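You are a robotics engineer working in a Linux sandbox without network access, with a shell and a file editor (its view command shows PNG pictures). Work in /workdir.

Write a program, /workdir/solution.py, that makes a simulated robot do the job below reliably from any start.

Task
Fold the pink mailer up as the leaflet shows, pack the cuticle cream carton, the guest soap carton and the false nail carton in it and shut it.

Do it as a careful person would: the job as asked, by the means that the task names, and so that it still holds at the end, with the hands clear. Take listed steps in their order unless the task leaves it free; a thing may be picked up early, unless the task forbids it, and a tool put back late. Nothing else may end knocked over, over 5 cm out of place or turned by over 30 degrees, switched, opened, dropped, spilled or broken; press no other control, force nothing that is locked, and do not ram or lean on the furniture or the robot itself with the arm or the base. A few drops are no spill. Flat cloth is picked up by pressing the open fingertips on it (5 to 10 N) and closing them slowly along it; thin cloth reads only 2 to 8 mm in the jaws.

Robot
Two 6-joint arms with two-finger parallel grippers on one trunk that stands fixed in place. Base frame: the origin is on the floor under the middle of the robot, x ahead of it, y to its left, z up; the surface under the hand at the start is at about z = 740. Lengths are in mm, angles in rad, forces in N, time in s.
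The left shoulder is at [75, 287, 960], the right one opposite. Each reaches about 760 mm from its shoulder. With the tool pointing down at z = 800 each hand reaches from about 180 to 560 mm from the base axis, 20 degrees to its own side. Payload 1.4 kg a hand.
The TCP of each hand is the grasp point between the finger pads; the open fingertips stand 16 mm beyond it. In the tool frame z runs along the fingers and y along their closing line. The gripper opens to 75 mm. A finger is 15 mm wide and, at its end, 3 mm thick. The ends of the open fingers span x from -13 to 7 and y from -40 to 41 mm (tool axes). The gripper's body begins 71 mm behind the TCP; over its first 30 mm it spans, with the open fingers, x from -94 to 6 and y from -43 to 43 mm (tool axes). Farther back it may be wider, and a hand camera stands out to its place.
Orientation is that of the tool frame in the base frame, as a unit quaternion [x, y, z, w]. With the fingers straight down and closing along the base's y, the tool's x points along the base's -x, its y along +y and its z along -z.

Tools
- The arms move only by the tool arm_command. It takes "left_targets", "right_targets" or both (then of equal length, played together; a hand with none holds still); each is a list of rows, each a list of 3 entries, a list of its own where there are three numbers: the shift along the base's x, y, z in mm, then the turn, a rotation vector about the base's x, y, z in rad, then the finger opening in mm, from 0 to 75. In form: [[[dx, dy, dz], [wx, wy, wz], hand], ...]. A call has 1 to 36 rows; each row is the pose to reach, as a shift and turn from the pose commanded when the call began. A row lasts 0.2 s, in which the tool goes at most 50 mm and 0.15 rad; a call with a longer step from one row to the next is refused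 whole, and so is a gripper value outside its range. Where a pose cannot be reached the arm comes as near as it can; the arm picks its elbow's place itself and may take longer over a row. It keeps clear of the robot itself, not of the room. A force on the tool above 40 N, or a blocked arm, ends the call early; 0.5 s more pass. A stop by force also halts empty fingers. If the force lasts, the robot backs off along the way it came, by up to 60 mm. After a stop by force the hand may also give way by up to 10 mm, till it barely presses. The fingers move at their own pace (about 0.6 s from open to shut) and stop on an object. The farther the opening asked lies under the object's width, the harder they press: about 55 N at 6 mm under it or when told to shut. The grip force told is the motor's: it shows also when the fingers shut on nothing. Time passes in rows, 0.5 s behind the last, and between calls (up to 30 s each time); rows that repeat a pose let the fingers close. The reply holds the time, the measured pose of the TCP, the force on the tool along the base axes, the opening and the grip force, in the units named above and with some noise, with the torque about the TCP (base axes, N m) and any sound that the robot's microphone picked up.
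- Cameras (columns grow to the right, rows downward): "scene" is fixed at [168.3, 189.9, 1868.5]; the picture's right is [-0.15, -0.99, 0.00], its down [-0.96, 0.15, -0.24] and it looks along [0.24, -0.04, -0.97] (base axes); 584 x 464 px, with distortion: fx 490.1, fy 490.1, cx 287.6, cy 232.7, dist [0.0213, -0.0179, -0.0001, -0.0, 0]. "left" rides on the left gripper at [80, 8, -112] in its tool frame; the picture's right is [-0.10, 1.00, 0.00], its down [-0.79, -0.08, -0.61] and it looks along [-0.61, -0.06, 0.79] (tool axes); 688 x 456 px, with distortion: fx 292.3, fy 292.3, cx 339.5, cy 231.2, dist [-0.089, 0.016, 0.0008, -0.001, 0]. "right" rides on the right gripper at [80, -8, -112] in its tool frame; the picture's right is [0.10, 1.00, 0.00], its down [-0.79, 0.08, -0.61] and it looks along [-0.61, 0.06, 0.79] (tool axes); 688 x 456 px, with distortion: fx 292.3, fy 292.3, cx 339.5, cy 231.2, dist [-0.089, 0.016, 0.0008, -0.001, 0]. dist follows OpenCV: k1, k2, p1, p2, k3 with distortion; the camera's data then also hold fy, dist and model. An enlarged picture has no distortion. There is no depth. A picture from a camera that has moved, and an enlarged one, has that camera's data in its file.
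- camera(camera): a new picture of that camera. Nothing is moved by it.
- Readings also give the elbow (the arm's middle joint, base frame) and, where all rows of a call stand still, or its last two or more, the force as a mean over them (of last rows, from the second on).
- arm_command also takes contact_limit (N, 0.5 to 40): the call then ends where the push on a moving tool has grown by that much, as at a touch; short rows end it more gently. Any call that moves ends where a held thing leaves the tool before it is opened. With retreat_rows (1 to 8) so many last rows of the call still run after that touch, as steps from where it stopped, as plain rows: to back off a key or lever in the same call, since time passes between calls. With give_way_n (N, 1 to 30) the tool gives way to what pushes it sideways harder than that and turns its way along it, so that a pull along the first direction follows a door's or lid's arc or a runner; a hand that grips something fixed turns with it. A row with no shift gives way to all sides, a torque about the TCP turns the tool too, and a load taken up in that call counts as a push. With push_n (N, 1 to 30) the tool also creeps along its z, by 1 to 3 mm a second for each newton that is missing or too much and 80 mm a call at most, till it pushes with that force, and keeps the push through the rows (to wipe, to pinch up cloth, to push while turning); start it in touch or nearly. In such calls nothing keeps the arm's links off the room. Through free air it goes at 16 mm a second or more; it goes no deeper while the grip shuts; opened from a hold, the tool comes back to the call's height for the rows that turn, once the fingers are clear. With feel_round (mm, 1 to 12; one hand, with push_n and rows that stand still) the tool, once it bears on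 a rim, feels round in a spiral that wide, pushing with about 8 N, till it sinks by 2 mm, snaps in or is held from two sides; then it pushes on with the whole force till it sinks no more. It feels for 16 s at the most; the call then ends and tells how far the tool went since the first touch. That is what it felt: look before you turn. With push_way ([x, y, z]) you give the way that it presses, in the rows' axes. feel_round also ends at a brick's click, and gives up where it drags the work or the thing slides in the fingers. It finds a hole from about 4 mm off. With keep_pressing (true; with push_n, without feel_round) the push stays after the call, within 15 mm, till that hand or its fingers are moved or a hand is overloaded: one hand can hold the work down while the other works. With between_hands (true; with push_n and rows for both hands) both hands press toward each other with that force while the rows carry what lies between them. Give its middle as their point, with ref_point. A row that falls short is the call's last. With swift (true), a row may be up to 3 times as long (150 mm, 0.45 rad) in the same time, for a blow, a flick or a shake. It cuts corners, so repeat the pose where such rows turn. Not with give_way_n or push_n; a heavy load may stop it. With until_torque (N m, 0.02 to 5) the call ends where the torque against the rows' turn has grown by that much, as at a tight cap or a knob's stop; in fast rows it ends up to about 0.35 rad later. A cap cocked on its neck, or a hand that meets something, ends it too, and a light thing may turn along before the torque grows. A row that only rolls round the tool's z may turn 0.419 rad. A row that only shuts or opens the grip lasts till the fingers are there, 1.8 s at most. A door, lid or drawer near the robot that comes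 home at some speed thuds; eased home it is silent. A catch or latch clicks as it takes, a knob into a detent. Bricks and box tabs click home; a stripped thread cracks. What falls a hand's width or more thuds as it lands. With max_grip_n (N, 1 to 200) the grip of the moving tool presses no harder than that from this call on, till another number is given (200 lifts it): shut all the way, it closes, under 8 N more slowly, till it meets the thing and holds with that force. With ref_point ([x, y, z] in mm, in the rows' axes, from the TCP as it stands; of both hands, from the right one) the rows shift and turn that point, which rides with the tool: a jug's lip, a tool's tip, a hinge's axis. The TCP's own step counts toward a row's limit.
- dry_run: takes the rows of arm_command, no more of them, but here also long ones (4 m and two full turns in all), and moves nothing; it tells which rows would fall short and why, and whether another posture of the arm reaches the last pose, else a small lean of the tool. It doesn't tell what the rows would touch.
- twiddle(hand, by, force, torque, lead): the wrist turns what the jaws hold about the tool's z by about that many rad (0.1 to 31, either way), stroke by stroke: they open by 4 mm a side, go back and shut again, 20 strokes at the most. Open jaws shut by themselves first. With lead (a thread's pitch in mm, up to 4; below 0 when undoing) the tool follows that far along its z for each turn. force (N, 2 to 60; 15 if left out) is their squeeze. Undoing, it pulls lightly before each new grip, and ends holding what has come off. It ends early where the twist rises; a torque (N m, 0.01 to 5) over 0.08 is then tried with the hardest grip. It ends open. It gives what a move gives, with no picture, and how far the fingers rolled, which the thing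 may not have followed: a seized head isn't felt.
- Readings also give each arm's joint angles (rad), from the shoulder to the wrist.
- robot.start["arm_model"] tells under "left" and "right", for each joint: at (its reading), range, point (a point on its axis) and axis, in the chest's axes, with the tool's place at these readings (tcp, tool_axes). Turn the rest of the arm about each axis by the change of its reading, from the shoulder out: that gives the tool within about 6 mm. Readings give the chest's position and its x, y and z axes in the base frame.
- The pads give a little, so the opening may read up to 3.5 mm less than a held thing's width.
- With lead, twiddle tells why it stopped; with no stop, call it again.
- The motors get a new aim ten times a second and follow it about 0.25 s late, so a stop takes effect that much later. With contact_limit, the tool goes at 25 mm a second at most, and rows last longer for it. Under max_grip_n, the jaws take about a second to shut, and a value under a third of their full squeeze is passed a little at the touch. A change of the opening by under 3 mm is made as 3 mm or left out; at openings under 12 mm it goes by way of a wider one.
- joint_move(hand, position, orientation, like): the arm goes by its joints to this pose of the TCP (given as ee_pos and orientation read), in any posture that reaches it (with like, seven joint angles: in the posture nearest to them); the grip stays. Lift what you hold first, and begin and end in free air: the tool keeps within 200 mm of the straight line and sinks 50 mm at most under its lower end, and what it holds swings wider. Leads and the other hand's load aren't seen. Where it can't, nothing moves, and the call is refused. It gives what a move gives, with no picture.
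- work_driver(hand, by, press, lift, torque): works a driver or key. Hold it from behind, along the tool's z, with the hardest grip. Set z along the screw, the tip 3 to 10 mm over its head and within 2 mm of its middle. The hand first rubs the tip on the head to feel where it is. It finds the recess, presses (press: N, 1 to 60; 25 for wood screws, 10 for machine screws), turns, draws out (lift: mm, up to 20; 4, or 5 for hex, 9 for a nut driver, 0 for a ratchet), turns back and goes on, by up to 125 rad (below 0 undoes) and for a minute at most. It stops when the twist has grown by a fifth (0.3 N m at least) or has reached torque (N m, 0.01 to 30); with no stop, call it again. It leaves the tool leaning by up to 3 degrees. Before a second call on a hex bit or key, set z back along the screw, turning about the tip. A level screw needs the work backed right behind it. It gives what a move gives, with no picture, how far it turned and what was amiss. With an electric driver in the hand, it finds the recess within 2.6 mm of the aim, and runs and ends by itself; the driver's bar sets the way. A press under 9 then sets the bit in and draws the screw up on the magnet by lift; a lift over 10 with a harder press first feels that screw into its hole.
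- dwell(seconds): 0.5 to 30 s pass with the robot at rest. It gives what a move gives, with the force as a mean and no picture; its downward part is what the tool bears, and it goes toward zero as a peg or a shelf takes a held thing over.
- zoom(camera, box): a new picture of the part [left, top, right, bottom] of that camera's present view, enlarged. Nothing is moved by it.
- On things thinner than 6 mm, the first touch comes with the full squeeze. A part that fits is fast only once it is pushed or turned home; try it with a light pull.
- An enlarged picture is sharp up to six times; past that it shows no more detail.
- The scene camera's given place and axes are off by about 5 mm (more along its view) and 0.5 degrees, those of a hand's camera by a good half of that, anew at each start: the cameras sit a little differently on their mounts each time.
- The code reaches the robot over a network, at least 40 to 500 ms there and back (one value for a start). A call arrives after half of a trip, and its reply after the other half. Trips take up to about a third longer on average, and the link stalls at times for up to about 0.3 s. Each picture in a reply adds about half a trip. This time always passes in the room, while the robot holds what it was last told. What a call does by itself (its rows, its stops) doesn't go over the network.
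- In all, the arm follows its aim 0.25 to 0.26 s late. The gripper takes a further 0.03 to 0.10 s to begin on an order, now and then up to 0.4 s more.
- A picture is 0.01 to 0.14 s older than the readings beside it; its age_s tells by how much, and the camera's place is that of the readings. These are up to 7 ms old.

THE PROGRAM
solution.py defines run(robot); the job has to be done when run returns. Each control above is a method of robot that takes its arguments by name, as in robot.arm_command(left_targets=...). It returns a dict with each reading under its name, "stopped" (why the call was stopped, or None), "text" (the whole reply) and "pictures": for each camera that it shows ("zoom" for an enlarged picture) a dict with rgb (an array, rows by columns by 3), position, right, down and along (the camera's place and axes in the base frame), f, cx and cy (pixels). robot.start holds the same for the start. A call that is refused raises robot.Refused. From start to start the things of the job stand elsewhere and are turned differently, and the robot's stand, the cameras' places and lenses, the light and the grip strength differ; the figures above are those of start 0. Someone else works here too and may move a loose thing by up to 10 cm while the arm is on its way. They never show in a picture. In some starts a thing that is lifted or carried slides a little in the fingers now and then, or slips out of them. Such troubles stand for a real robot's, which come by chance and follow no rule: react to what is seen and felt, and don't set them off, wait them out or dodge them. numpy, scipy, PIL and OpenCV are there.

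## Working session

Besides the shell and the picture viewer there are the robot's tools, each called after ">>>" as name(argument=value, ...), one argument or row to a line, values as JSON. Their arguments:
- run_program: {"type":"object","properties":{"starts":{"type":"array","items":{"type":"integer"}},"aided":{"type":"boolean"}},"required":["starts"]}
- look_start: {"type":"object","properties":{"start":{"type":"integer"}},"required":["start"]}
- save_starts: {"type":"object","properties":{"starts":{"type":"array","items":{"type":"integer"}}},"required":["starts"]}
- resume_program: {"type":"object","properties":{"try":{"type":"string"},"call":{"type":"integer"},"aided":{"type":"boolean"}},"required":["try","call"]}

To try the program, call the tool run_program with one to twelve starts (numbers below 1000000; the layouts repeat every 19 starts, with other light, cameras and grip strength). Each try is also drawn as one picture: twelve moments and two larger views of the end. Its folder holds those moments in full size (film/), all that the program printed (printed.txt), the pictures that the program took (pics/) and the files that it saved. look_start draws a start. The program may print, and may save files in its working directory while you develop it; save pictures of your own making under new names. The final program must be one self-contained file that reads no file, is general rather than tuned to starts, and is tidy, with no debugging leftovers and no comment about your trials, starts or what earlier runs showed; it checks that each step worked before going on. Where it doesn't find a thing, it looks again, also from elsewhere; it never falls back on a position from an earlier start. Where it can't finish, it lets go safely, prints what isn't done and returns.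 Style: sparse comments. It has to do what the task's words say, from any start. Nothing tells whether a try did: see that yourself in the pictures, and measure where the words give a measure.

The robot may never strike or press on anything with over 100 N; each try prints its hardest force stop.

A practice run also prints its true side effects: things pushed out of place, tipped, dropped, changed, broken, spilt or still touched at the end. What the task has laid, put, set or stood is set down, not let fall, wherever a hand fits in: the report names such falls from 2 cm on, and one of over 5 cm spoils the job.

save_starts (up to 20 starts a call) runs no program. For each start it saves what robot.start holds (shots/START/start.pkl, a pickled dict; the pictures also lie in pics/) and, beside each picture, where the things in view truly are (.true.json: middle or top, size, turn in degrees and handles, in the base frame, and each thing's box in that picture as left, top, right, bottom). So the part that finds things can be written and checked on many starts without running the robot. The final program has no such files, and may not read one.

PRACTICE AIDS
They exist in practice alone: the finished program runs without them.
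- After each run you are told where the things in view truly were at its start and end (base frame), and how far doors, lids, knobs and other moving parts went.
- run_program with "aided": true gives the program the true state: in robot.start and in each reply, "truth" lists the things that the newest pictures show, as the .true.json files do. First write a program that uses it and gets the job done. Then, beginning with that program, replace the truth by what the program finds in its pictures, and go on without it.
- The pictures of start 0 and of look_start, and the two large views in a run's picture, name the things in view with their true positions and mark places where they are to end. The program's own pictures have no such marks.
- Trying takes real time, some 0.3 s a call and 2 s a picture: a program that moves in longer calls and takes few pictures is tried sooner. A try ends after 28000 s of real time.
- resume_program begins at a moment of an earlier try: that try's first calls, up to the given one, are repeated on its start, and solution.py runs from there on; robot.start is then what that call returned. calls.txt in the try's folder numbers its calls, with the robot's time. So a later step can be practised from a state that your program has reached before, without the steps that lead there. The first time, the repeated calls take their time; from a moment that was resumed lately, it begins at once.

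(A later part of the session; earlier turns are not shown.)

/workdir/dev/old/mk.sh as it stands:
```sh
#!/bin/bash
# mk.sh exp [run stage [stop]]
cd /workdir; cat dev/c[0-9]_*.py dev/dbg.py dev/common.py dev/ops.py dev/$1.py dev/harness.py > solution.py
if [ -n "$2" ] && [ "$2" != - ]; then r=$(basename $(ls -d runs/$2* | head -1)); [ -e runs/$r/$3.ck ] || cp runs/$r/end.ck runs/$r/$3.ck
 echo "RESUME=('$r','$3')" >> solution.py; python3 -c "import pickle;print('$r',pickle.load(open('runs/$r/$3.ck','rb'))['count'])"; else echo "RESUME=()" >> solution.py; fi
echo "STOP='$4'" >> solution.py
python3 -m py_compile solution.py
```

```bash
cd /workdir && cat dev/c8*.py
```

```text
class Job(Bench):
    """Each step names its next action from what was last seen, or None once it is done."""

    def __init__(self, robot):
        super().__init__(robot)
        self.steps = [('measuring the mailer', 'next_measure'),
                      ('standing up the back wall', 'next_back'),
                      ('standing up the front wall', 'next_front'),
                      ('folding the left side', 'next_side', 1),
                      ('folding the right side', 'next_side', -1),
                      *((f'packing the {carton.name}', 'next_pack', i) for i, carton in enumerate(self.cartons)),
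                      ('folding the wings and shutting the lid', 'next_shut')]
        self.tries, self.attempt = {}, 0
        self.measured, self.locked = False, set()

    def work(self):
        self.arms.swing({hand.arm: [hand.home] for hand in (self.left, self.right)})
        while self.steps:
            self.advance()

    def advance(self):
        _, choice, *arguments = self.steps[0]
        action = getattr(self, choice)(*arguments)
        if not action:
            return self.steps.pop(0)
        self.attempt = self.tries[action] = self.tries.get(action, -1) + 1
        if self.attempt > 3:
            raise Failed(f'{action[0].__name__.replace("_", " ")} failed four times')
        try:
            action[0](*action[1:])
        except Failed as trouble:
            print(f'Trying again: {trouble}.')
            self.recover()

    def clear(self):
        """Lets go of everything and takes both hands away."""
        for hand in sorted((self.left, self.right), key=lambda hand: hand.holding):
            for step in (hand.free if hand.holding else hand.back_out, hand.park):
                try:
                    step()
                except Failed:
                    hand.pinching = False

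    def recover(self):
        self.clear()
        if self.measured:
            loose = [name for name in BLANK.index if self.spread(name)]
            self.doubt(12, **dict.fromkeys(loose, 15))
            for hand in (self.left, self.right):
                try:
                    self.survey(hand)
                    hand.park()
                except Failed:
                    self.clear()

    def next_measure(self):
        return None if self.measured else (self.measure,)

    def measure(self):
        self.forget()
        if not self.find():
            raise Failed('the flat mailer cannot be found')
        self.find_cartons()
        self.calibrate(self.left, [((30, 0, 200), (0, 0, 0)), ((30, 30, 110), (-50, 10, 0)),
                                   ((20, 0, 100), (40, 10, 0)), ((30, -60, 80), (-20, 10, 30))])
        self.lay(self.flat_site(), 7, 3)
        self.calibrate(self.left, [((60, 0, 90), (0, 25, -25)), ((30, -60, 80), (-20, 10, 30)),
                                   ((-30, 0, 70), (-80, 0, 20)), ((0, 60, 70), (70, 0, -20)),
                                   ((80, 0, 70), (-10, 20, 0)), ((10, 70, 80), (-15, 25, -48))])
        self.calibrate(self.right, [((20, -150, 150), (60, 15, 0)), ((20, -90, 100), (30, 20, 25)),
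                                    ((0, -80, 100), (100, 28, -20)), ((20, -20, 90), (70, 42, 0)),
                                    ((0, -120, 70), (0, 5, 30)), ((20, -60, 80), (135, 15, -38)),
                                    ((10, -90, 80), (15, 28, 50))])
        self.freeze()
        self.measured = True

    def flat_site(self):
        return self.clear_of_tray(345, 260, -15, 238)

    def hold_flap(self):
        self.lay(self.flat_site())
        self.right.hold(Pose((0, -187, BOARD), aimed(90, 35), 75), 24)
        self.fix(floor=0)

    def next_back(self):
        if self['back'] < 20:
            return (self.peel_front if self['front'] < 8 else self.tip_floor),
        if self['back'] < 83:
            return (self.swing_back if self['back'] < 58 else self.force_back),

    def peel_front(self):
        self.lay(self.flat_site())
        with self.folding(self.left, 6, dict(front=13)):
            peel(self.left, Arc((-51.5, -45), -X, 62.1), 1, (20, 36), 6, 10)

    def tip_floor(self):
        """Creases the back wall by lifting the floor against it, for the lid's far edge is out of reach."""
        self.lay(self.flat_site())
        self.right.hold(Pose((97, -55, BOARD), aimed(100, 42)), 24)
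        self.expect(1, floor=self['back'])
        arc, down = Arc((51.5, -45), -X, 162, 380), Arc((51.5, -60), -X, 55)
        start = max(4.5, np.degrees(np.arcsin((self.on('front', -113.6, 0)[2] - BOARD / 2) / arc.radius)))
        with self.folding(self.left, 10, dict(back=32, floor=0), 8, front=5, lid=1):
            sweep(self.left, arc, 1, start, 88, 22, ((0, 60), (3, 10)), ((20, 50), (75, 14)), 3 + self.attempt / 2, 12)
            self.left.move(self.left.goal.but(Y * 60 + UP * 50))
            self.left.park()
            self.right.leave(UP * 70)
            self.right.move(*(Pose(down.at(a, 0, 0), aimed(90, 40)) for a in (70, 45, 30, 15, 8)), speed=12)
            self.right.leave(UP * 40)

    def swing_back(self):
        self.hold_flap()
        with self.folding(self.left, 10, dict(back=68), lid=4, wingL=3, bearL=5, bearR=5):
            sweep(self.left, Arc((51.5, 100), X, 149, 280), -1, self['back'] + 0.6 * self['lid'], 142, 65,
                  ((30, 90), (0, 5)), ((40, 80), (75, 30)), 1.5, 20, 13)

    def force_back(self):
        """The fingertip bends the back wall over while the gripper's body bears the lid along."""
        def pose(angle, newtons):
            tip = arc.at(max(angle, 122), 0, 4)
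            if angle < 122:
                tip[0] = max(51.5 + (tip[2] + up) / np.tan(np.radians(angle)) + half
                             for up, half in ((0, 4), (89, 54), (160, 48)))
            return Pose(tip, aimed(90, -10), force=arc.way(angle + 90) * newtons)

        self.hold_flap()
        hand, arc, start = self.left, Arc((51.5, 15), X, 52), min(self['back'], 76)
        with self.folding(hand, 8, dict(back=90, bearL=-38, bearR=-38), 4, lid=3, wingL=2):
            hand.approach(pose(start - 4, 0).but(Y * 170))
            hand.move(pose(start - 4, 0))
            hand.move(*(pose(a, 3 * ramp(a, start, 122)) for a in np.linspace(start, 122, 10)), speed=12)
            overbend(hand, pose, ((140, 8), (150, 14), (157, 18), (162, 20), (166, 20), (169, 20)))
            hand.leave(vec(10, 0, 50), vec(10, 180, 50), speed=35)

    def next_front(self):
        if self['front'] < 83:
            return (self.peel_front if self['front'] < 7 else self.force_front),

    def force_front(self):
        def pose(angle, newtons):
            return Pose(arc.at(angle, 11), arc.aimed(1, np.interp(angle, (80, 140), (10, 20))), 28, 1,
                        arc.way(angle + 90) * newtons)

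        self.hold_flap()
        hand, arc = self.left, Arc((-51.5, -55), -X, 62.1, 300)
        with self.folding(hand, 8, dict(front=88, fearL=-35, fearR=-35), 4):
            sweep(hand, arc, 1, self['front'], 142, 142, ((20, 90, 170), (3, 12, 20)), ((30, 70), (75, 28)), 3.9, 11)
            overbend(hand, pose, ((150, 8), (156, 12), (161, 14), (165, 14), (168, 14)))
            hand.leave(UP * 50 - X * 8)

    def steady(self, s, site=(355, 235, 15), lean=0):
        """Has one hand hold the mailer for work on a side; gives the other hand."""
        if s < 0:
            self.carry(self.clear_of_tray(*site, 238))
            return self.right
        self.lay(self.flat_site(), 30, 8)
        self.right.hold(Pose((-15, -54, BOARD), aimed(90, 39)), 27)
        self.right.move(self.right.goal.but(R=aimed(90, 39, lean)), speed=3)
        self.right.bear()
        self.doubt(back=3, front=1)
        return self.left

    def next_side(self, s):
        outer, top, inner = (self[name + SIDE[s]] for name in ('outer', 'top', 'inner'))
        if s in self.locked:
            return None
        if outer > 15:
            return (self.lock_side if top + inner > 25 else self.raise_side), s
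        for wall in ('back', 'front')[::s]:
            if self[wall[0] + 'ear' + SIDE[s]] < 79:
                return self.tuck_ear, s, wall
        if s > 0 and self['front'] < 87:
            return self.right_front,
        if s > 0 and self['back'] < 86:
            return self.right_back,
        return (self.peel_side if inner + top < 5 else self.raise_side), s

    def tuck_ear(self, s, wall):
        """Pushes an ear in from behind, nearly flat against its wall, so that it springs back square."""
        ear, end = wall[0] + 'ear' + SIDE[s], 1 if wall == 'back' else -1

        def aim(angle):
            if wall == 'back':
                return rz(s * 30 * ramp(angle, 60, 150)) @ turn(-s * X, 56) @ aimed(0, 23)
            if s > 0:
                return aimed(90, -30, 13 * ramp(angle, 120, 165))
            return aimed(*vec(-30, 22, 48) + ramp(angle, 40, 150) * vec(13, -22, 12))

        def pose(angle, share):
            def at(z):
                return self.on(ear, end * 71, s * (85 + np.interp(angle, (0, 40, 120, 160), (37, 33, 33, 36))), z,
                               **{wall: lean - 4 * ramp(angle, 100, 160), ear: angle})
            tip = at(-6.5)
            if angle < 0:
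                tip[1] = s * max(s * tip[1], 108)
            return Pose(tip, aim(angle), force=(at(1) - at(0)) * 2.6 * share)

        hand = self.steady(s, (355, 235, 15) if wall == 'back' else (398, 225, 28), 11.5 * end)
        lean, start, out = min(self[wall], 89) - 2, min(self[ear] - 19, 10), s * Y * 40
        first = pose(start, 0).but(X * end * 16)
        with self.folding(hand, 12, {ear: 88}, 2, **{wall: 5}):
            hand.approach(first.but(out * 1.2 + UP * 30))
            hand.move(first.but(out * 0.8), first.but(out * 0.4), first, first, speed=15)
            hand.settle()
            hand.track([pose(a, ramp(a, start + 14, start + 28)) for a in (*np.linspace(start, 164, 22), 164, 164)], 8)
            hand.move(*(pose(a, ramp(a, 90, 170)) for a in np.linspace(164, 70, 8)), pose(70, 0).but(out * 1.5),
                      speed=10)

    def right_front(self):
        hand, first = self.steady(1), Pose((-85, 50, 52), aimed(90, -15))
        with self.folding(hand, 4, dict(front=90), 1):
            hand.approach(first.but(UP * 40))
            hand.move(first, first)
            hand.settle()
            hand.track([first.but(X * (d + 1.5 * self.attempt), force=X) for d in (20, 26, 29, 29)], 6, 1, 10)
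            hand.move(first, first.but(Y * 40 + UP * 30), speed=12)

    def right_back(self):
        hand, first = self.steady(1), Pose((98, 108, 105), aimed(0, 15, -40))
        with self.folding(hand, 4, dict(back=89), 1, lid=1, wingL=2):
            hand.approach(first.but(Y * 70 + UP * 40))
            hand.move(first, first)
            hand.settle()
            hand.track([first.but(-X * (d + 2.5 * self.attempt)) for d in (14, 22, 28, 28)], 6, 1, 10)
            hand.move(first.but(-X * 15), first.but(vec(-15, 70, 40)), speed=8)

    def peel_side(self, s):
        hand = self.steady(s)
        with self.folding(hand, 5, {'inner' + SIDE[s]: 9}, 2):
            peel(hand, Arc((-20 if s > 0 else -12, s * 153), s * Y, 65.4), s, (22, 31), 4, 7, 22 if s > 0 else 28)

    def raise_side(self, s):
        hand, names = self.steady(s), [name + SIDE[s] for name in ('outer', 'top', 'inner')]
        with self.folding(hand, 6, dict(zip(names, (41, 25, 16))), 2):
            lift_side(hand, s, np.clip(self[names[1]] + self[names[2]], 6, 14))

    def lock_side(self, s):
        hand, names = self.steady(s), [name + SIDE[s] for name in ('outer', 'top', 'inner')]
        clicks = self.arms.clicks
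        with self.folding(hand, 4, dict(zip(names, (90, 94, 86))), 2, front=2, back=2):
            if self[names[0]] < 80:
                roll_side(hand, s, *(self[name] for name in names))
                self.seen[[3 + BLANK.index[name] for name in names]] = 52, 45, 58
            else:
                hand.approach(side_pose(s, (80, 85), 0, 29, 0))
            seat_side(hand, s)
        if self.arms.clicks > clicks and self[names[0]] > 84:
            self.locked.add(s)
            self.fix(**dict(zip(names, (90, 94.5, 85.5))), **{end + 'ear' + SIDE[s]: 89.5 for end in 'fb'})

    def box_site(self):
        return self.clear_of_tray(345, 145, -10, 115)

    def packed(self, carton):
        low, high = np.percentile(self.local(carton.corners()), (0, 100), axis=0)
        return (low[:2] > (-40, -76)).all() and (high < (56, 76, 58)).all()

    def next_pack(self, i):
        return None if self.packed(self.cartons[i]) else (self.pack, i)

    def grasp(self, carton):
        """A pose with the open fingers astride a lying carton."""
        tip = carton.p - UP * (carton.size[2] / 2 - 4.5)
        poses = [self.unplaced(Pose(tip, aimed(bearing(carton.R[:, 0]) + flip, ahead), carton.size[1:].max() + 16))
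                 for ahead in (25, 15, 5) for flip in (0, 180)]
        for pose in poses:
            placed = self.right.placed(pose)
            if self.right.reaches(pose, pose.but(UP * 45)) and Room(self.right).gaps(
                    self.right.arm.joints(placed), pose.grip)[[0, 2]].min() > -3:
                return self.unplaced(placed).resting()
        raise Failed(f'the {carton.name} cannot be grasped where it lies')

    def pick(self, carton):
        """Takes the carton up; gives its place and axes in the tool frame."""
        hand = self.right
        for _ in range(4):
            hand.go(self.grasp(carton).but(UP * 45))
            hand.settle()
            before = carton.p
            if not carton.locate(self.view('right')):
                self.seek(carton)
            elif norm(carton.p - before) < 15:
                break
        else:
            raise Failed(f'the {carton.name} does not stay in its place')
        pose = self.grasp(carton)
        hand.move(pose.but(UP * 25), pose.but(UP * 25))
        hand.settle()
        hand.move(pose, pose, speed=10)
        hand.move(*[pose.but(grip=0)] * 8, max_grip_n=10)
        if abs(hand.arm.opening - carton.size[2]) < abs(hand.arm.opening - carton.size[1]):
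            carton.size[1:] = carton.size[:0:-1].copy()
        if abs(hand.arm.opening + 1 - carton.size[1]) > 5:
            raise Failed(f'the grasp has missed the {carton.name}')
        at = hand.arm.now()
        hand.move(pose.but(UP * 40, grip=0), speed=20)
        along = unit(np.cross(at.R[:, 1], UP))
        axes = np.c_[along, at.R[:, 1], np.cross(along, at.R[:, 1])]
        return (carton.p - at.tip) @ at.R * (1, 0, 1), at.R.T @ axes

    def pack(self, i):
        hand, carton = self.right, self.cartons[i]
        if self.off(self.box_site(), 25, 8):
            self.carry(self.box_site())
        self.left.park()
        try:
            p, R = self.pick(carton)
            spot = Pose((-4, (0, -38, 32)[i], 85), aimed(90, 25))
            hand.go(spot, load=True)
            hand.settle()
            view, at = self.look(hand)[0], hand.arm.now()
            carton.p, carton.R = at.tip + at.R @ p, at.R @ R
            if hand.arm.opening < 10 or not carton.follow(view, held=True):
                raise Failed(f'the {carton.name} has slipped out')
            self.set_down(carton, spot, (carton.p - at.tip) @ at.R, at.R.T @ carton.R)
            if i == 0:
                self.shove(carton)
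        except Failed:
            self.put_back(carton)
            raise
        hand.go(Pose((-25, 0, 150), aimed(90, 12), 40))
        view = self.look(hand)[0]
        if not carton.follow(view) and not carton.locate(view):
            self.seek(carton)

    def set_down(self, carton, spot, p, R):
        """Lowers the held carton onto the floor at a spot, or onto what lies there."""
        corners = carton.corners(spot.R @ p, spot.R @ R)
        low, high = corners.min(0), corners.max(0)
        ground = BOARD
        for other in self.cartons:
            box = self.local(other.corners())
            gap = abs(box.mean(0) - spot.tip) - (np.ptp(box, axis=0) + high - low) / 2
            if other is not carton and gap[:2].max() < -4:
                ground = max(ground, box[:, 2].max())
        middle = (low + high) / 2
        down = spot.but(tip=(*(spot.tip - middle)[:2], ground + max(0.5 - low[2], 4)))
        hand = self.right
        hand.move(*[down.but(UP * 70)] * 2)
        hand.move(*[down.but(UP * 22)] * 2, speed=12)
        hand.settle()
        hand.move(down, down, speed=4)
        carton.p = self.point(vec(*spot.tip[:2], ground + carton.size[2] / 2))
        carton.R = rz(self.place[2] + 90)
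        down = down.but(grip=carton.size[1] + 6)
        hand.move(*[down] * 4, down.but(UP * 30), speed=10)

    def shove(self, carton):
        """Slides a carton against the back wall, where the fingers cannot set it down."""
        hand, half = self.right, carton.size[1] / 2
        first = Pose((-15 - half, 0, BOARD + 7), aimed(90, 25, 8))
        last = Pose((44 - 2 * half, 0, BOARD + 7), aimed(90, 25, -14))
        hand.move(*[hand.goal.but(grip=0)] * 2, first.but(UP * 25), first, speed=10)
        hand.track([first.toward(last, share) for share in (0.3, 0.6, 0.85, 1, 1)], 8, 1)
        hand.move(last.but(vec(-12, 0, 10)), Pose((-4, 0, 80), aimed(90, 25)), speed=20)
        carton.p = self.point(vec(49 - half, 0, BOARD + carton.size[2] / 2))

    def put_back(self, carton):
        """After a failed move, lowers a carton that is still held before letting go, and looks for it."""
        hand = self.right
        if hand.arm.goal.grip == 0 and hand.arm.opening > 10:
            at = hand.now().but(grip=0)
            try:
                hand.move(at.but(tip=(*at.tip[:2], 6)), speed=5, contact_limit=8)
            except Blocked:
                pass
            hand.move(*[hand.now().but(grip=hand.arm.opening + 8)] * 4)
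        hand.leave(UP * 70)
        hand.arm.trail = []
        self.seek(carton)

    def next_shut(self):
        if self['lid'] > 86:
            return None
        if self['wingR'] < 82:
            return self.fold_wing, -1
        if self['flap'] < 45:
            return self.fold_flap,
        return (self.fold_wing, 1) if self['wingL'] < 82 else (self.shut,)

    def hold_box(self, s):
        """Has one hand hold the box where it leaves the lid to the other; gives that one."""
        if s < 0 or self.off(self.box_site(), 25, 8):
            self.carry(self.box_site())
        if s > 0 and not self.right.pinching:
            self.left.park()
            self.right.pinch(Pose((-51.5, -5, 24), aimed(90, 25, 2), 22), 30, (0, 6))
            self.right.move(self.right.now().but(grip=0, force=(2, 0, -20)))
        return self.left if s > 0 else self.right

    def fold_wing(self, s):
        """Forks a wing, folds it and pinches it flat against the lid, so that it springs back square."""
        hand, wing, R = self.hold_box(s), 'wing' + SIDE[s], aimed(90, -47 if s > 0 else 66)

        def pose(angle):
            def at(z):
                give = (14 if s > 0 else 6) * np.interp(angle, (-10, 25, 70, 120), (0, 1, 1, 0))
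                return self.on(wing, 160.7, s * 111, z, lid=self['lid'] + give, **{wing: angle})
            return Pose(at(-4.5), R, 38, 1, (at(1) - at(0)) * 4 * ramp(angle, 0, 25))

        out = s * Y * 50
        with self.folding(hand, 10, {wing: 90}, 2, lid=5):
            hand.approach(pose(-25).but(out * 1.5 + UP * 30))
            hand.move(pose(-25).but(out), pose(-25), pose(-25), speed=15)
            hand.settle()
            for start, end in ((-10, 60), (70, 135)):
                hand.track([pose(a) for a in np.linspace(start, end, 8)], 8)
            flat = Pose(self.on('lid', 160.7, s * 45, 2), R)
            hand.move(flat.but(grip=24), *[flat] * 5, speed=5, max_grip_n=15)
            hand.move(flat.but(grip=22), flat.but(out * 0.3 - X * 8, grip=36), flat.but(out * 1.1 - X * 8, grip=38),
                      flat.but(out * 2.4, grip=38), speed=8)

    def fold_flap(self):
        """Pinches the tuck flap from the side and rolls it forward; the lid leans back as it does."""
        hand = self.hold_box(-1)

        def pose(angle, lid, grip=0, back=0, push=0.0):
            R = turn(-Y, angle + lid) @ aimed(90, 30)
            tip = self.on('flap', 246.2, -30, 0, flap=angle, lid=lid) - R[:, 2] * back
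            return Pose(tip, R, grip, 0, vec(4, 0, -1) * push)

        with self.folding(hand, 8, dict(flap=59, lid=-16), 2, wingR=3):
            hand.approach(pose(self['flap'], self['lid'], 50, 45).but(-Y * 40))
            start = vec(self['flap'], self['lid'])
            hand.move(pose(*start, 50, 45), pose(*start, 50), *[pose(*start)] * 7, speed=15, max_grip_n=25)
            hand.track([pose(a, lid, push=ramp(a, 0, 40)) for a, lid in np.linspace(start, (112, -40), 13)[1:]], 10, 3)
            hand.move(*(pose(a, lid, push=a > 70) for a, lid in np.linspace((112, -40), (62, -18), 6)),
                      *[pose(62, -18, 40)] * 3, pose(62, -18, 40, 50), speed=15)

    def shut(self):
        """With one finger on the flap and one on the lid, leads flap and wings in and presses the lid down."""
        def fork(lid, flap, share=1.0, gap=0):
            def at(panel, x, z):
                return self.on(panel, x, -10, z, lid=lid, flap=flap)
            R = turn(-Y, 34 * ramp(lid, 20, 70)) @ aimed(90, 34)
            tip, normal = at('flap', 244.2, -1.4 - 3 * ramp(flap + lid, 125, 90)), at('lid', 190, 1) - at('lid', 190, 0)
            grip = (tip - at('lid', 190, -1.4 - gap)) @ normal / (R[:, 1] @ normal)
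            push = 2.8 * normal * (gap == 0) + 3 * (at('flap', 230, 1) - at('flap', 230, 0))
            return Pose(tip, R, min(grip, 75), 1, share * push)

        def press(lid, newtons):
            def at(z):
                return self.on('lid', 184.2, -10, z, lid=lid)
            return Pose(at(-2.4), turn(-Y, 30 * ramp(lid, 76, 66)) @ aimed(90, 34), 38 + 14 * ramp(lid, 66, 72), -1,
                        (at(1) - at(0)) * newtons)

        if self.off(self.box_site(), 25, 8):
            self.carry(self.box_site())
        self.left.hold(Pose((-5, 86, 66), aimed(0, 12, -33)), 22)
        hand, lid, flap = self.right, self['lid'], self['flap']
        first = fork(lid, flap, 0, 8)
        with self.folding(hand, 4, dict(lid=90, flap=90)):
            hand.approach(first.but(-first.R[:, 2] * 35))
            hand.move(first, speed=10)
            hand.track([fork(lid + k * max(-lid, 0), flap + k * (112 - flap), k, 4) for k in np.linspace(0.15, 1, 6)], 8)
            way = (10, 115), (20, 116), (30, 117), (40, 118), (50, 118), (57, 118), (62, 117), (66, 115)
            for part in (way[:3], way[3:6], way[6:]):
                hand.track([fork(*angles) for angles in part if angles[0] > lid], 8, 1)
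            hand.move(press(67, 3), press(72, 3), press(76, 3), speed=5)
            hand.move(press(82, 3).resting(), press(88, 4).resting(), speed=5)
            hand.move(press(91, 10), press(91, 10), speed=5)
            hand.leave(UP * 10, vec(0, -100, 60), speed=8)
            self.left.park()
            self.seen[[3 + BLANK.index[name] for name in ('lid', 'flap')]] = 30, 60


def run(robot):
    job = Job(robot)
    try:
        job.work()
    except Failed as trouble:
        print(f'Stopped: {trouble}. Not done: {"; ".join(step[0] for step in job.steps)}.')
    job.clear()
```

```bash
cd /workdir && cat dev/mk.sh dev/lg.sh dev/tr.sh && cat dev/dev*.py 2>/dev/null | head -220; ls dev dev/old tmp
```

```text
#!/bin/bash
# mk.sh [-o] [-s stop_regex] [-r run_prefix call] | mk.sh final
cd /workdir
if [ "$1" = final ]; then cat dev/c[0-9]_*.py > solution.py; python3 -m py_compile solution.py; exit; fi
O=False; S=; R=
while [ -n "$1" ]; do case $1 in
 -o) O=True; shift;; -s) S=$2; shift 2;;
 -r) R=$(ls -d /workdir/runs/$2*/ck/$(printf %04d $3)_* | head -1); echo $R; shift 3;; esac; done
cat dev/c[0-9]_*.py dev/dev.py > solution.py
echo "OVERRIDE, STOP, RESUME = $O, '$S', '$R'" >> solution.py
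python3 -m py_compile solution.py
#!/bin/bash
# lg.sh run from [to] : log without unremarkable observations
awk -F'[][]' -v a=$2 -v b=${3:-99999} '$2>=a&&$2<=b' /workdir/runs/$1/log.txt | grep -Ev 'obs [lrs+]+ 0\.[5-9].*\)\s*$' | sed -E 's/ +/ /g; s/ [0-9.]+s \[[^]]*\]//; s/ cpu=.*//; s/; the commanded.*//; s/\(the readings.*//' | cut -c1-${W:-160}
#!/bin/bash
# tr.sh run from to
d=$(ls -d /workdir/runs/$1 | head -1); awk -F'[][]' -v a=$2 -v b=$3 '$2>=a&&$2<=b' $d/trace.txt | tr -s ' ' | sed 's/\[ /[/g; s/ \]/]/g; s/ want \[-\?0. -\?0. -\?0.\]//; s/\. / /g; s/\.\]/]/g' | cut -c1-150


# ---------------- dev layer ----------------
import pickle as _pk, builtins as _b, time as _time, os as _os, traceback as _tb, sys as _sys
np.set_printoptions(precision=1, suppress=True, linewidth=200)
_log, _trace = open('log.txt', 'w'), open('trace.txt', 'w')
_S = dict(count=0, job=None, t=0, share=0)
TRUTH = {}
SHORT = {'front wall': 'front', 'back wall': 'back', 'lid': 'lid', 'tuck flap': 'flap'}
for _s, _T in (('left', 'L'), ('right', 'R')):
    SHORT.update({_s + ' front ear': 'fear' + _T, _s + ' back ear': 'bear' + _T, _s + ' lid wing': 'wing' + _T,
                  _s + ' outer wall': 'outer' + _T, _s + ' wall top': 'top' + _T, _s + ' inner wall': 'inner' + _T})


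def say(*a):
    _b.print(f"[{_S['count']}]", *a, file=_log, flush=True)


def print(*a):
    say('PRINT', *a)
    _b.print(*a)


def _wrap(cls, name):
    def deco(f):
        old = getattr(cls, name)
        def new(self, *a, **k):
            return f(old, self, *a, **k)
        new.__name__ = name
        setattr(cls, name, new)
    return deco


@_wrap(Arms, 'call')
def _(old, self, control, **kw):
    r = old(self, control, **kw)
    _S['count'] += 1
    _S['t'] = r.get('time_s', _S['t'])
    if control in ('camera', 'zoom'):
        _os.makedirs('im', exist_ok=True)
        p = dict(r['pictures']['zoom' if control == 'zoom' else kw['camera']])
        p['rgb'] = cv2.imencode('.png', p['rgb'])[1]
        _pk.dump(p, open(f"im/{_S['count']}.pkl", 'wb'))
    for t in r.get('truth') or []:
        if 'top' not in t:
            n = t['name'].replace('pink mailer ', '')
            TRUTH[SHORT.get(n, n)] = (_S['count'], t)
    w = _S['job']
    if w and control == 'arm_command':
        f, names = _sys._getframe(), []
        while f:
            if f.f_code.co_name not in ('_', 'new', 'move', 'swing', 'call') and len(names) < 2:
                names.append(f.f_code.co_name)
            f = f.f_back
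        for a in self.both:
            if a.name + '_targets' in kw:
                n, Z = a.now(), rz(w.place[2])
                heard = [l for l in r['text'].split('\n') if 'heard' in l]
                _b.print(f"[{_S['count']}]", '<'.join(names), a.name[0], 'tip', w.local(n.tip), 'err', (n.tip - a.goal.tip) @ Z,
                         'want', a.goal.force @ Z, 'F', a.felt @ Z, 'g', a.opening, r['stopped'] or '', *heard, file=_trace, flush=True)
                if heard or r['stopped']:
                    say('  ', '<'.join(names), (r['stopped'] or '')[:70], *heard)
    return r


@_wrap(World, 'view')
def _(old, self, *a, **k):
    v = old(self, *a, **k)
    v.count = _S['count']
    return v


@_wrap(World, 'fit')
def _(old, self, *a):
    _S['share'] = old(self, *a)
    return _S['share']


def _arms(w):
    return {a.name: {k: vars(v) if k == 'goal' else [vars(p) for p in v] if k == 'trail' else v
                     for k, v in vars(a).items() if k not in ('chain', 'error')} for a in w.arms.both}


def _state(w):
    return dict(count=_S['count'], x=w.x.copy(), C=w.C.copy(), seen=w.seen.copy(), jitter=w.jitter.copy(), arms=_arms(w),
                pinching=(w.left.pinching, w.right.pinching), cartons=[dict(vars(c)) for c in w.cartons], truth=dict(TRUTH),
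                clicks=w.arms.clicks, tries={(k[0].__name__, *k[1:]): v for k, v in w.tries.items()},
                rest={k: v for k, v in vars(w).items() if k not in (
                    'x', 'C', 'seen', 'jitter', 'arms', 'left', 'right', 'cartons', 'tries', 'overview', 'place', 'angles')})


def _restore(w, s):
    w.x[:], w.C, w.seen, w.jitter, w.arms.clicks = s['x'], s['C'].copy(), s['seen'].copy(), s['jitter'], s['clicks']
    for a in w.arms.both:
        vars(a).update(s['arms'][a.name])
        a.goal, a.trail = Pose(**a.goal), [Pose(**p) for p in a.trail]
    w.left.pinching, w.right.pinching = s['pinching']
    for c, v in zip(w.cartons, s['cartons']):
        vars(c).update(v)
    w.tries = {(getattr(w, k[0]), *k[1:]): v for k, v in s['tries'].items() if hasattr(w, k[0])}
    vars(w).update(s['rest'])
    TRUTH.update(s['truth'])
    _S['count'] = s['count']


def _compare(w, since, fix=False):
    out = []
    if 'pink mailer' in TRUTH and TRUTH['pink mailer'][0] >= since:
        m = TRUTH['pink mailer'][1]
        d = np.r_[w.place[:2] - m['centre'][:2], wrap(w.place[2] - m['yaw'] - 90)]
        out.append(f"d({d[0]:.0f},{d[1]:.0f},{d[2]:.1f})" + (f" TILT{m['tilt']}" if m['tilt'] > 1 else ''))
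    for n in list(BLANK.index)[1:]:
        est, sd = w[n], w.spread(n)
        true = TRUTH[n][1]['now'] if n in TRUTH and TRUTH[n][0] >= since else None
        shown = _S.setdefault('shown', {})
        off = true is not None and abs(true - est) > 3
        if off or abs(est - shown.get(n, 0)) > 2.5:
            shown[n] = est
            out.append(f"{n}={est:.0f}~{sd:.0f}" + ('' if true is None else f"/{true:.0f}") + ('!' if off else ''))
        if fix and true is not None and abs(true - est) > 6 and sd:
            w.angles[BLANK.index[n]] = w.seen[3 + BLANK.index[n]] = true
            out[-1] += 'FIX'
    return ' '.join(out)


@_wrap(World, 'observe')
def _(old, self, views, *a, **k):
    _os.makedirs('obs', exist_ok=True)
    state = _state(self)
    state.update(views=[(v.camera, v.count) for v in views], args=(a, k))
    t0 = _time.process_time()
    ok = old(self, views, *a, **k)
    state['after'] = self.x.copy()
    _pk.dump(state, open(f"obs/{_S['count']:04d}_{len(_os.listdir('obs'))}.pkl", 'wb'))
    say('  obs', '+'.join(v.camera[0] for v in views), f"{_S['share']:.2f}", '' if ok else 'REJECTED', f"{_time.process_time() - t0:.1f}s",
        self.place.round(), _compare(self, views[0].count, OVERRIDE and ok))
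    return ok


for _name in ('locate', 'follow'):
    @_wrap(Carton, _name)
    def _(old, self, view, *a, **k):
        ok = old(self, view, *a, **k)
        true = TRUTH.get(self.name, (0, None))
        d = ''
        if ok and true[0] >= view.count:
            d = f"d{self.p - true[1]['centre']} {wrap(2 * (bearing(self.R[:, 0]) - true[1]['yaw'])) / 2:.0f} tilt {true[1]['tilt']}"
        say('  ', old.__name__, self.colour, view.camera, ok, d)
        return ok


for _name in ('drag', 'swivel', 'carry'):
    @_wrap(Bench, _name)
    def _(old, self, *a):
        if old.__name__ != 'carry' or self.off(a[0], 12, 4):
            say('  ', old.__name__, *(np.round(v) for v in a))
        return old(self, *a)


@_wrap(Job, 'advance')
def _(old, self):
    _, choice, *arguments = self.steps[0]
    action = getattr(self, choice)(*arguments)
    if action:
        name = '_'.join([action[0].__name__, *map(str, action[1:])])
        _os.makedirs('ck', exist_ok=True)
        _pk.dump(_state(self), open(f"ck/{_S['count']:04d}_{name}.pkl", 'wb'))
        say('==', name, f"t={_S['t']:.0f} cpu={_time.process_time():.0f}")
        if STOP and re.match(STOP, name):
            raise SystemExit
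    return old(self)


class _Resumed:
    def __init__(self, robot, start):
        self._r, self.start = robot, start

    def __getattr__(self, name):
        return getattr(self._r, name)


def run(robot):
    if RESUME:
        robot = _Resumed(robot, _pk.load(open(_os.path.dirname(RESUME) + '/../start.pkl', 'rb')))
    _pk.dump(dict(robot.start), open('start.pkl', 'wb'))
    job = _S['job'] = Job(robot)
    try:
        if RESUME:
            steps = job.steps
            _restore(job, _pk.load(open(RESUME, 'rb')))
            job.steps = steps[-len(job.steps):]
            job.tries = {}
            while job.steps:
                job.advance()
        else:
            job.work()
    except Failed as trouble:
        print(f'Stopped: {trouble}. Not done: {"; ".join(step[0] for step in job.steps)}.')
    except SystemExit:
        return
    except Exception:
        say(_tb.format_exc())
        raise
    job.clear()
    say('END', f"t={_S['t']:.0f} cpu={_time.process_time():.0f}")
dev:
c0_base.py
c1_arm.py
c2_blank.py
c3_world.py
c4_room.py
c5_carton.py
c6_bench.py
c7_strokes.py
c8_job.py
dev.py
ed.py
lg.sh
mk.sh
mont.py
old
pv.sh
tr.sh

dev/old:
c0_base.py
c1_arm.py
c2_blank.py
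c3_world.py
c4_room.py
common.py
dbg.py
e1.py
e10.py
e11.py
e12.py
e13.py
e14.py
e15.py
e16.py
e17.py
e18.py
e19.py
e2.py
e20.py
e21.py
e22.py
e23.py
e24.py
e25.py
e26.py
e27.py
e28.py
e29.py
e29_085.py
e3.py
e30.py
e4.py
e5.py
e6.py
e7.py
e8.py
e9.py
harness.py
lib0.py
mk.sh
model.py
ops.py
ops_085.py
replay.py

tmp:
__pycache__
a.png
a0.png
a1.png
a2.png
a3.png
a4.png
b0.png
b1.png
b2.png
b3.png
b4.png
bearL050.png
bearL140.png
bearLz.png
c0.png
c1.png
c2.png
c3.png
c4.png
cal.pkl
cal.py
cal2.py
chk.py
clear.py
col.py
d0.png
d1.png
d1.txt
d2.png
d2.txt
d3.png
dry.py
dry2.py
dry3.py
dry4.py
dryS.pkl
e.png
fearL050.png
fearL140.png
fearLz.png
fr.py
geo.py
k1.py
load.py
log.txt
maps.py
ob.py
p0.png
p1.png
p2.png
peel20.png
peel22.png
peel31.png
peel36.png
r1.py
r2.py
r3.py
rect.py
replies.pkl
rp.py
sc0.png
sc1.png
sc2.png
sc3.png
scan.py
scan2.py
site.py
stiff.py
t.py
t1.py
z.png
```

```bash
cd /workdir && bash dev/lg.sh 090_start0 0 | cut -c1-220 | tail -70
```

```text
[1] == measure t=5
[4] locate green scene True d[ 4. 6.6 -0.5] 1 tilt 0
[5] locate orange scene True d[5. 6. 0.] 1 tilt 0
[6] locate purple scene True d[ 5.3 6.3 -0.5] 1 tilt 0
[20] swivel -16.0 [393. 247.]
[40] swivel -3.0 [393. 247.]
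[62] drag [-11. 29.]
[128] == peel_front t=215
[151] == peel_front t=257
[175] obs l+s 0.78 d(2,4,0.1) front=11~0/12
[175] == tip_floor t=301
[214] obs l+s 0.73 d(2,4,0.1) front=16~0/16 back=33~1/32
[214] == swing_back t=376
[245] obs l+s 0.73 d(2,4,-0.0) back=67~0
[245] == force_back t=432
[265] obs l+s 0.75 d(2,4,0.0) back=95~0 bearL=-40~1 bearR=-38~5/-39
[265] == force_front t=473
[268] obs l+s 0.69 d(1,4,-0.0) bearR=-41~0/-39
[286] obs l+s 0.84 d(2,2,0.3) front=91~0/92 fearL=-36~1/-38 fearR=-40~1/-38
[286] == tuck_ear_1_back t=516
[309] obs l+s 0.70 d(-0,-1,0.2) back=86~0/86
[333] obs l+s 0.79 d(2,4,-0.0) back=79~0/80 bearL=90~3
[333] == tuck_ear_1_front t=589
[337] obs l+s 0.87 d(1,4,0.1) bearL=87~0
[357] obs l+s 0.82 d(2,4,0.1) front=80~0/80 fearL=90~1/89
[357] == right_front t=632
[373] obs l+s 0.79 d(2,4,0.1) front=92~0/92
[373] == right_back t=660
[392] obs l+s 0.78 d(2,3,0.1) back=92~0/91
[392] == peel_side_1 t=688
[416] obs l+s 0.77 d(3,3,0.1) innerL=8~1
[416] == raise_side_1 t=726
[442] obs l+s 0.75 d(3,4,-0.1) outerL=40~0 topL=25~2 innerL=18~2/32!FIX
[442] == lock_side_1 t=770
[446] obs l+s 0.68 d(3,4,0.1) outerL=40~0/37! topL=25~2/9!FIX innerL=32~2/34
[476] obs l+s 0.79 d(3,3,0.2) outerL=51~0 topL=41~3/30!FIX innerL=69~3/78!FIX
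[476] == lock_side_1 t=828
[480] obs l+s 0.80 d(3,3,0.3) topL=29~2/30 innerL=79~2/78
[497] seat_side<lock_side stopped in row 7 (left hand): the force on the tool passed its limit a
[498] take_up<seat_side stopped in row 9 (right hand): the force on the tool passed its limit 
[509] obs l+s 0.76 d(2,3,0.4) topL=42~3/31!FIX innerL=70~4/78!FIX
[509] == lock_side_1 t=885
[513] obs r+s 0.73 d(1,3,0.4) topL=36~3 innerL=73~3
[519] obs r+s 0.73 d(1,3,0.3) topL=39~3 innerL=70~3
[519] PRINT Trying again: the mailer does not stay in its place.
[525] obs l+s 0.85 d(2,4,0.3) topL=39~2/31!FIX innerL=71~2/78!FIX bearR=-38~1
[529] obs r+s 0.78 d(2,4,0.2) bearL=84~3 topL=34~2 innerL=75~2
[530] == lock_side_1 t=934
[563] roll_side<lock_side stopped in row 6 (left hand): the held thing left the tool; the comman
[564] take_up<roll_side stopped in row 9 (right hand): the force on the tool passed its limit 
[564] PRINT Trying again: stopped in row 9 (right hand): the force on the tool passed its limit at 45 N 
[571] obs l+s 0.85 d(2,4,0.1) fearL=93~13/89! bearL=88~12/87 innerL=79~3/77
[575] obs r+s 0.82 d(2,4,0.1) fearL=88~2/89 bearL=83~3 topL=39~3 innerL=74~2
[578] == lock_side_1 t=1036
[578] PRINT Stopped: lock side failed four times. Not done: folding the left side; folding the right side; packing the cuticle cream carton; packing the guest s
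[579] END t=1037
```

```bash
cd /workdir && bash dev/tr.sh 090_start0 416 500
```

```text
[417] steady<raise_side r tip [-17.8 -59.1 -0.5] err [-2 -5.8 -8.9] want [0 0 -27] F [0 -0.9 26.6] g 0.0 
[418] go<approach l tip [-22.3 222.8 46.1] err [-4.3 -1.5 2.4] F [-1.8 -3.8 0.4] g 50.2 
[421] approach<lift_side l tip [-20.2 220.5 45.9] err [-2.2 -3.8 2.2] F [0.2 2.8 0.8] g 50.2 
[422] settle<approach l tip [-19.2 223 45] err [-1.2 -1.2 1.3] F [-2.5 -3.9 0.8] g 50.2 
[423] settle<approach l tip [-17.5 225 43.7] err [0.5 0.7 -0] F [-3 -4.4 1.2] g 50.2 
[424] land<lift_side l tip [-19 224.5 12] err [-1 0.2 0.3] F [0.3 -1.8 1.6] g 50.2 
[425] settle<land l tip [-18.4 224.2 11.1] err [-0.4 -0 -0.6] F [-2.1 -4.5 1.8] g 50.2 
[426] land<lift_side l tip [-17.1 223.4 5.3] err [0.9 -0.9 1.6] F [0.2 4.8 6] g 50.2 
[427] land<lift_side l tip [-17.1 223.3 5] err [0.9 -0.9 2.8] F [0.2 5.5 7.5] g 50.2 
[428] land<lift_side l tip [-16.8 223.2 4.8] err [1.2 -1 4.1] F [-2.7 2 7.6] g 50.2 
[429] land<lift_side l tip [-16.8 223.2 4.3] err [1.2 -1.1 5.1] F [-3.5 0.1 9.9] g 50.2 
[430] land<lift_side l tip [-16.8 223.7 5.3] err [-0.7 -0.3 -0.6] want [0 0 -4] F [-1 -1.9 0.6] g 50.2 
[431] lift_side<raise_side l tip [-18.2 224.1 5.3] err [-0.2 -0.2 -1.5] F [2.9 5.1 0.3] g 50.2 
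[432] settle<lift_side l tip [-18.1 223.5 5.7] err [-0.1 -0.8 -1.1] F [2 3.3 -1.3] g 50.2 
[433] settle<lift_side l tip [-17.4 222.8 6.5] err [0.6 -1.4 -0.3] F [0.1 -0.2 -2.4] g 50.2 
[434] settle<lift_side l tip [-17.6 224.5 7.2] err [0.4 0.2 0.4] F [-0 0.4 -0.8] g 50.2 
[435] lift_side<raise_side l tip [-18.8 209.5 8.6] err [-0.8 -4.7 1.8] want [-0 -2.5 -0.2] F [1.3 5.6 -1.5] g 50.2 
[436] lift_side<raise_side l tip [-18.2 73.5 119.6] err [-0.2 -0.7 1.7] want [-0 -1.2 -0.5] F [2.2 3.9 -0.9] g 19.4 
[437] lift_side<raise_side l tip [-18.8 35.5 70.7] err [-0.8 0.3 1.5] want [0 -0 -2.7] F [-0.5 0.5 3.4] g 15.2 
[438] lift_side<raise_side l tip [-17.5 160.7 94.1] err [0.5 2.9 2] F [-1.2 -5 -0.4] g 26.2 
[439] leave<lift_side l tip [-14.3 192.3 116.9] err [3.2 6.6 2.9] F [-0.7 -3.3 0.2] g 26.2 
[440] go<survey l tip [-57.9 84.5 125.1] err [-2.9 -5.5 0.1] F [-1.8 1 0.5] g 0.0 
[443] steady<lock_side r tip [-18.7 -59.3 -0.8] err [-2.9 -5.6 -9.2] want [0 0 -27] F [0.1 -2.8 27.6] g 0.0 
[444] go<approach l tip [-23.3 164.6 105] err [-5.3 -3 -0.8] F [-1.7 -4.1 1.1] g 44.8 
[447] approach<roll_side l tip [-22 163 105.3] err [-4 -4.6 -0.5] F [-0.8 2.1 0] g 44.8 
[448] settle<approach l tip [-18.5 166.8 105.4] err [-0.5 -0.7 -0.4] F [-1.2 -3.8 1.5] g 44.8 
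[449] roll_side<lock_side l tip [-18 148.3 77.5] err [-0 -1.2 1.7] F [0.1 -0.1 1.4] g 44.8 
[450] settle<roll_side l tip [-17.5 148.4 75.6] err [0.5 -1.1 -0.2] F [-2.1 -3.1 0.4] g 44.8 
[451] settle<roll_side l tip [-17.2 149 75.1] err [0.8 -0.5 -0.7] F [-0.4 0.4 0.9] g 44.8 
[452] settle<roll_side l tip [-18.1 149.2 74.3] err [-0.1 -0.3 -1.5] F [-0.8 -1 0.1] g 44.8 
[453] roll_side<lock_side l tip [-17.9 63 81.6] err [0.1 1.4 -0.3] want [-0 -2.3 -0.5] F [-1.9 7.4 2.3] g 44.8 
[454] roll_side<lock_side l tip [-18.5 52.2 71.8] err [-0.5 -2.7 0] want [-0 -2.5 -4] F [2.1 3.7 1.4] g 42.2 
[455] roll_side<lock_side l tip [-19.6 53.7 51.7] err [-1.6 -2.6 -1.1] want [-0 -2.5 -4] F [2.4 3.8 2.2] g 34.6 
[456] roll_side<lock_side l tip [-18.5 61.8 33.6] err [-0.5 -2.7 -1.3] want [-0 -4 -3] F [0.7 4.6 3.4] g 25.8 
[457] roll_side<lock_side l tip [-18.8 71.4 31.5] err [-0.8 -4.2 0.7] want [0 -6 -2] F [-4.3 1.7 12.4] g 16.0 
[458] seat_side<lock_side l tip [-19.3 77.2 16.9] err [-1.3 -2.8 -0.1] F [-0.7 0.2 2.1] g 29.3 
[459] settle<seat_side l tip [-19.7 78.8 15.6] err [-1.7 -1.2 -1.4] F [-1 -1.6 3.1] g 29.3 
[460] settle<seat_side l tip [-19.5 79.4 15.1] err [-1.5 -0.6 -1.9] F [-1.3 -3.2 1.7] g 29.3 
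[461] settle<seat_side l tip [-19.2 79.3 15.5] err [-1.2 -0.7 -1.5] F [-0.4 -1.4 -0.7] g 29.3 
[462] seat_side<lock_side l tip [-19 85.2 16.1] err [-1 0.2 -0.9] F [-0.8 -1.7 -0.9] g 8.4 
[463] seat_side<lock_side l tip [-21.6 86 12.2] err [-3.6 1 -0.8] want [-0 3 -24] F [-1.5 -2.5 29.1] g 8.4 
[464] seat_side<lock_side l tip [-21.3 86 11.4] err [-3.3 1 1.4] want [-0 3 -12.8] F [-9.1 -4.2 29.3] g 8.4 
[465] seat_side<lock_side l tip [-21.1 86.2 12.8] err [0.2 0.2 1.5] F [0.3 0.1 2.2] g 30.4 
[466] seat_side<lock_side l tip [-6.1 78.5 84.3] err [1.9 6.5 0.3] F [-0.7 -2.9 0.8] g 0.0 
[467] seat_side<lock_side l tip [-6.2 75.8 74.3] err [1.8 3.8 1.3] F [0.3 -1.6 2.2] g 0.0 
[468] settle<seat_side l tip [-6.7 74.4 72.3] err [1.3 2.4 -0.7] F [-0.8 -1.6 1.2] g 0.0 
[469] settle<seat_side l tip [-6.7 73.6 71.7] err [1.3 1.6 -1.3] F [-1.6 -2.9 0.7] g 0.0 
[470] settle<seat_side l tip [-7.8 72.7 73.1] err [0.2 0.7 0.1] F [-0.2 -2.3 1.2] g 0.0 
[471] seat_side<lock_side l tip [-7.9 72.2 68.3] err [0.1 0.2 2.3] want [0 0 -10] F [-1.9 0.8 15.5] g 0.0 
[472] seat_side<lock_side l tip [-8.6 71.7 67.3] err [-0.6 -0.3 3.3] want [0 0 -19] F [-0.8 2.9 26.1] g 0.0 
[473] seat_side<lock_side l tip [-10.2 65.7 85.2] err [-2.2 -6.3 1.2] F [1.3 2.1 0] g 0.0 
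[474] go<survey l tip [-53.1 89.9 127.4] err [1.9 -0.1 2.4] F [1.7 0.6 -0.7] g 0.0 
[477] steady<lock_side r tip [-17.9 -59.7 -0.5] err [-1.9 -5.4 -8.9] want [0 0 -27] F [-0.2 3.3 24.5] g 0.0 
[478] go<approach l tip [-17.3 133.5 101.2] err [0.7 0.4 2.6] F [-0.6 0.3 0] g 45.2 
[481] approach<roll_side l tip [-18 132.7 100.8] err [0 -0.3 2.3] F [-0 1.7 -0.8] g 45.2 
[482] settle<approach l tip [-19.6 130.7 99.5] err [-1.6 -2.4 0.9] F [0.9 3.2 -1.8] g 45.2 
[483] settle<approach l tip [-18.6 132 98.3] err [-0.6 -1 -0.3] F [-0.6 0.6 -1.4] g 45.2 
[484] settle<approach l tip [-18.1 134.6 98.2] err [-0.1 1.5 -0.4] F [-0.9 -2.6 0.1] g 45.2 
[485] roll_side<lock_side l tip [-18.6 114.9 69.1] err [-0.6 -0.2 0.5] F [-1.3 -0.4 1.8] g 45.2 
[486] roll_side<lock_side l tip [-16.8 63.9 59.8] err [1.2 2.6 2.2] want [0 -2.3 -0.5] F [-2.6 7.7 4.5] g 45.2 
[487] roll_side<lock_side l tip [-18.6 55.5 70.9] err [-0.6 0.6 -0.9] want [0 -2.5 -4] F [2.2 3.4 -1.1] g 41.8 
[488] roll_side<lock_side l tip [-19.5 54.9 52.3] err [-1.5 -1.5 -0.6] want [0 -2.5 -4] F [1.2 4.5 0] g 33.4 
[489] roll_side<lock_side l tip [-18.1 62 34] err [-0.1 -2.5 -1] want [-0 -4 -3] F [1.6 5.6 1.7] g 25.5 
[490] roll_side<lock_side l tip [-17.7 72.4 30.7] err [0.3 -3.2 -0.1] want [0 -6 -2] F [-2.5 2.1 3.5] g 14.1 
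[491] seat_side<lock_side l tip [-18.9 78.8 16.3] err [-0.9 -1.2 -0.7] F [-0.4 -0.3 2.3] g 28.5 
[492] settle<seat_side l tip [-18.5 78.2 16.3] err [-0.5 -1.8 -0.7] F [0.2 -0 0.7] g 28.5 
[493] settle<seat_side l tip [-19 79.4 15.9] err [-1 -0.6 -1.1] F [1.8 0.5 -0.2] g 28.5 
[494] settle<seat_side l tip [-18.2 79.2 16.3] err [-0.2 -0.8 -0.7] F [-0.8 -0.7 -0.8] g 28.5 
[495] seat_side<lock_side l tip [-17.1 85.6 18] err [0.9 0.6 1] F [0.5 -2.3 0.1] g 8.4 
[496] seat_side<lock_side l tip [-19.4 85.1 14.1] err [-1.4 0.1 1.1] want [-0 3 -24] F [-5.4 -4.5 35.1] g 8.4 
[497] seat_side<lock_side l tip [-15.6 86.2 17.6] err [2.4 1.2 7.6] want [-0 3 -12.8] F [-7.5 -2.4 20.1] g 8.4 stopped in row 7 (left hand): the force
[498] take_up<seat_side r tip [-15.8 -49.2 12] err [0.3 4.8 3.7] want [0 0 -27] F [0.1 -5.2 14.4] g 0.4 stopped in row 9 (right hand): the force on th
[499] seat_side<lock_side l tip [-17.6 84 16.2] err [-1.2 -1.1 -1.2] F [1.4 -0.8 -0.5] g 30.4 
[500] seat_side<lock_side l tip [-8.9 73.5 81.9] err [-0.9 1.5 -2.1] F [-1.8 -3.5 0.8] g 0.0 
```

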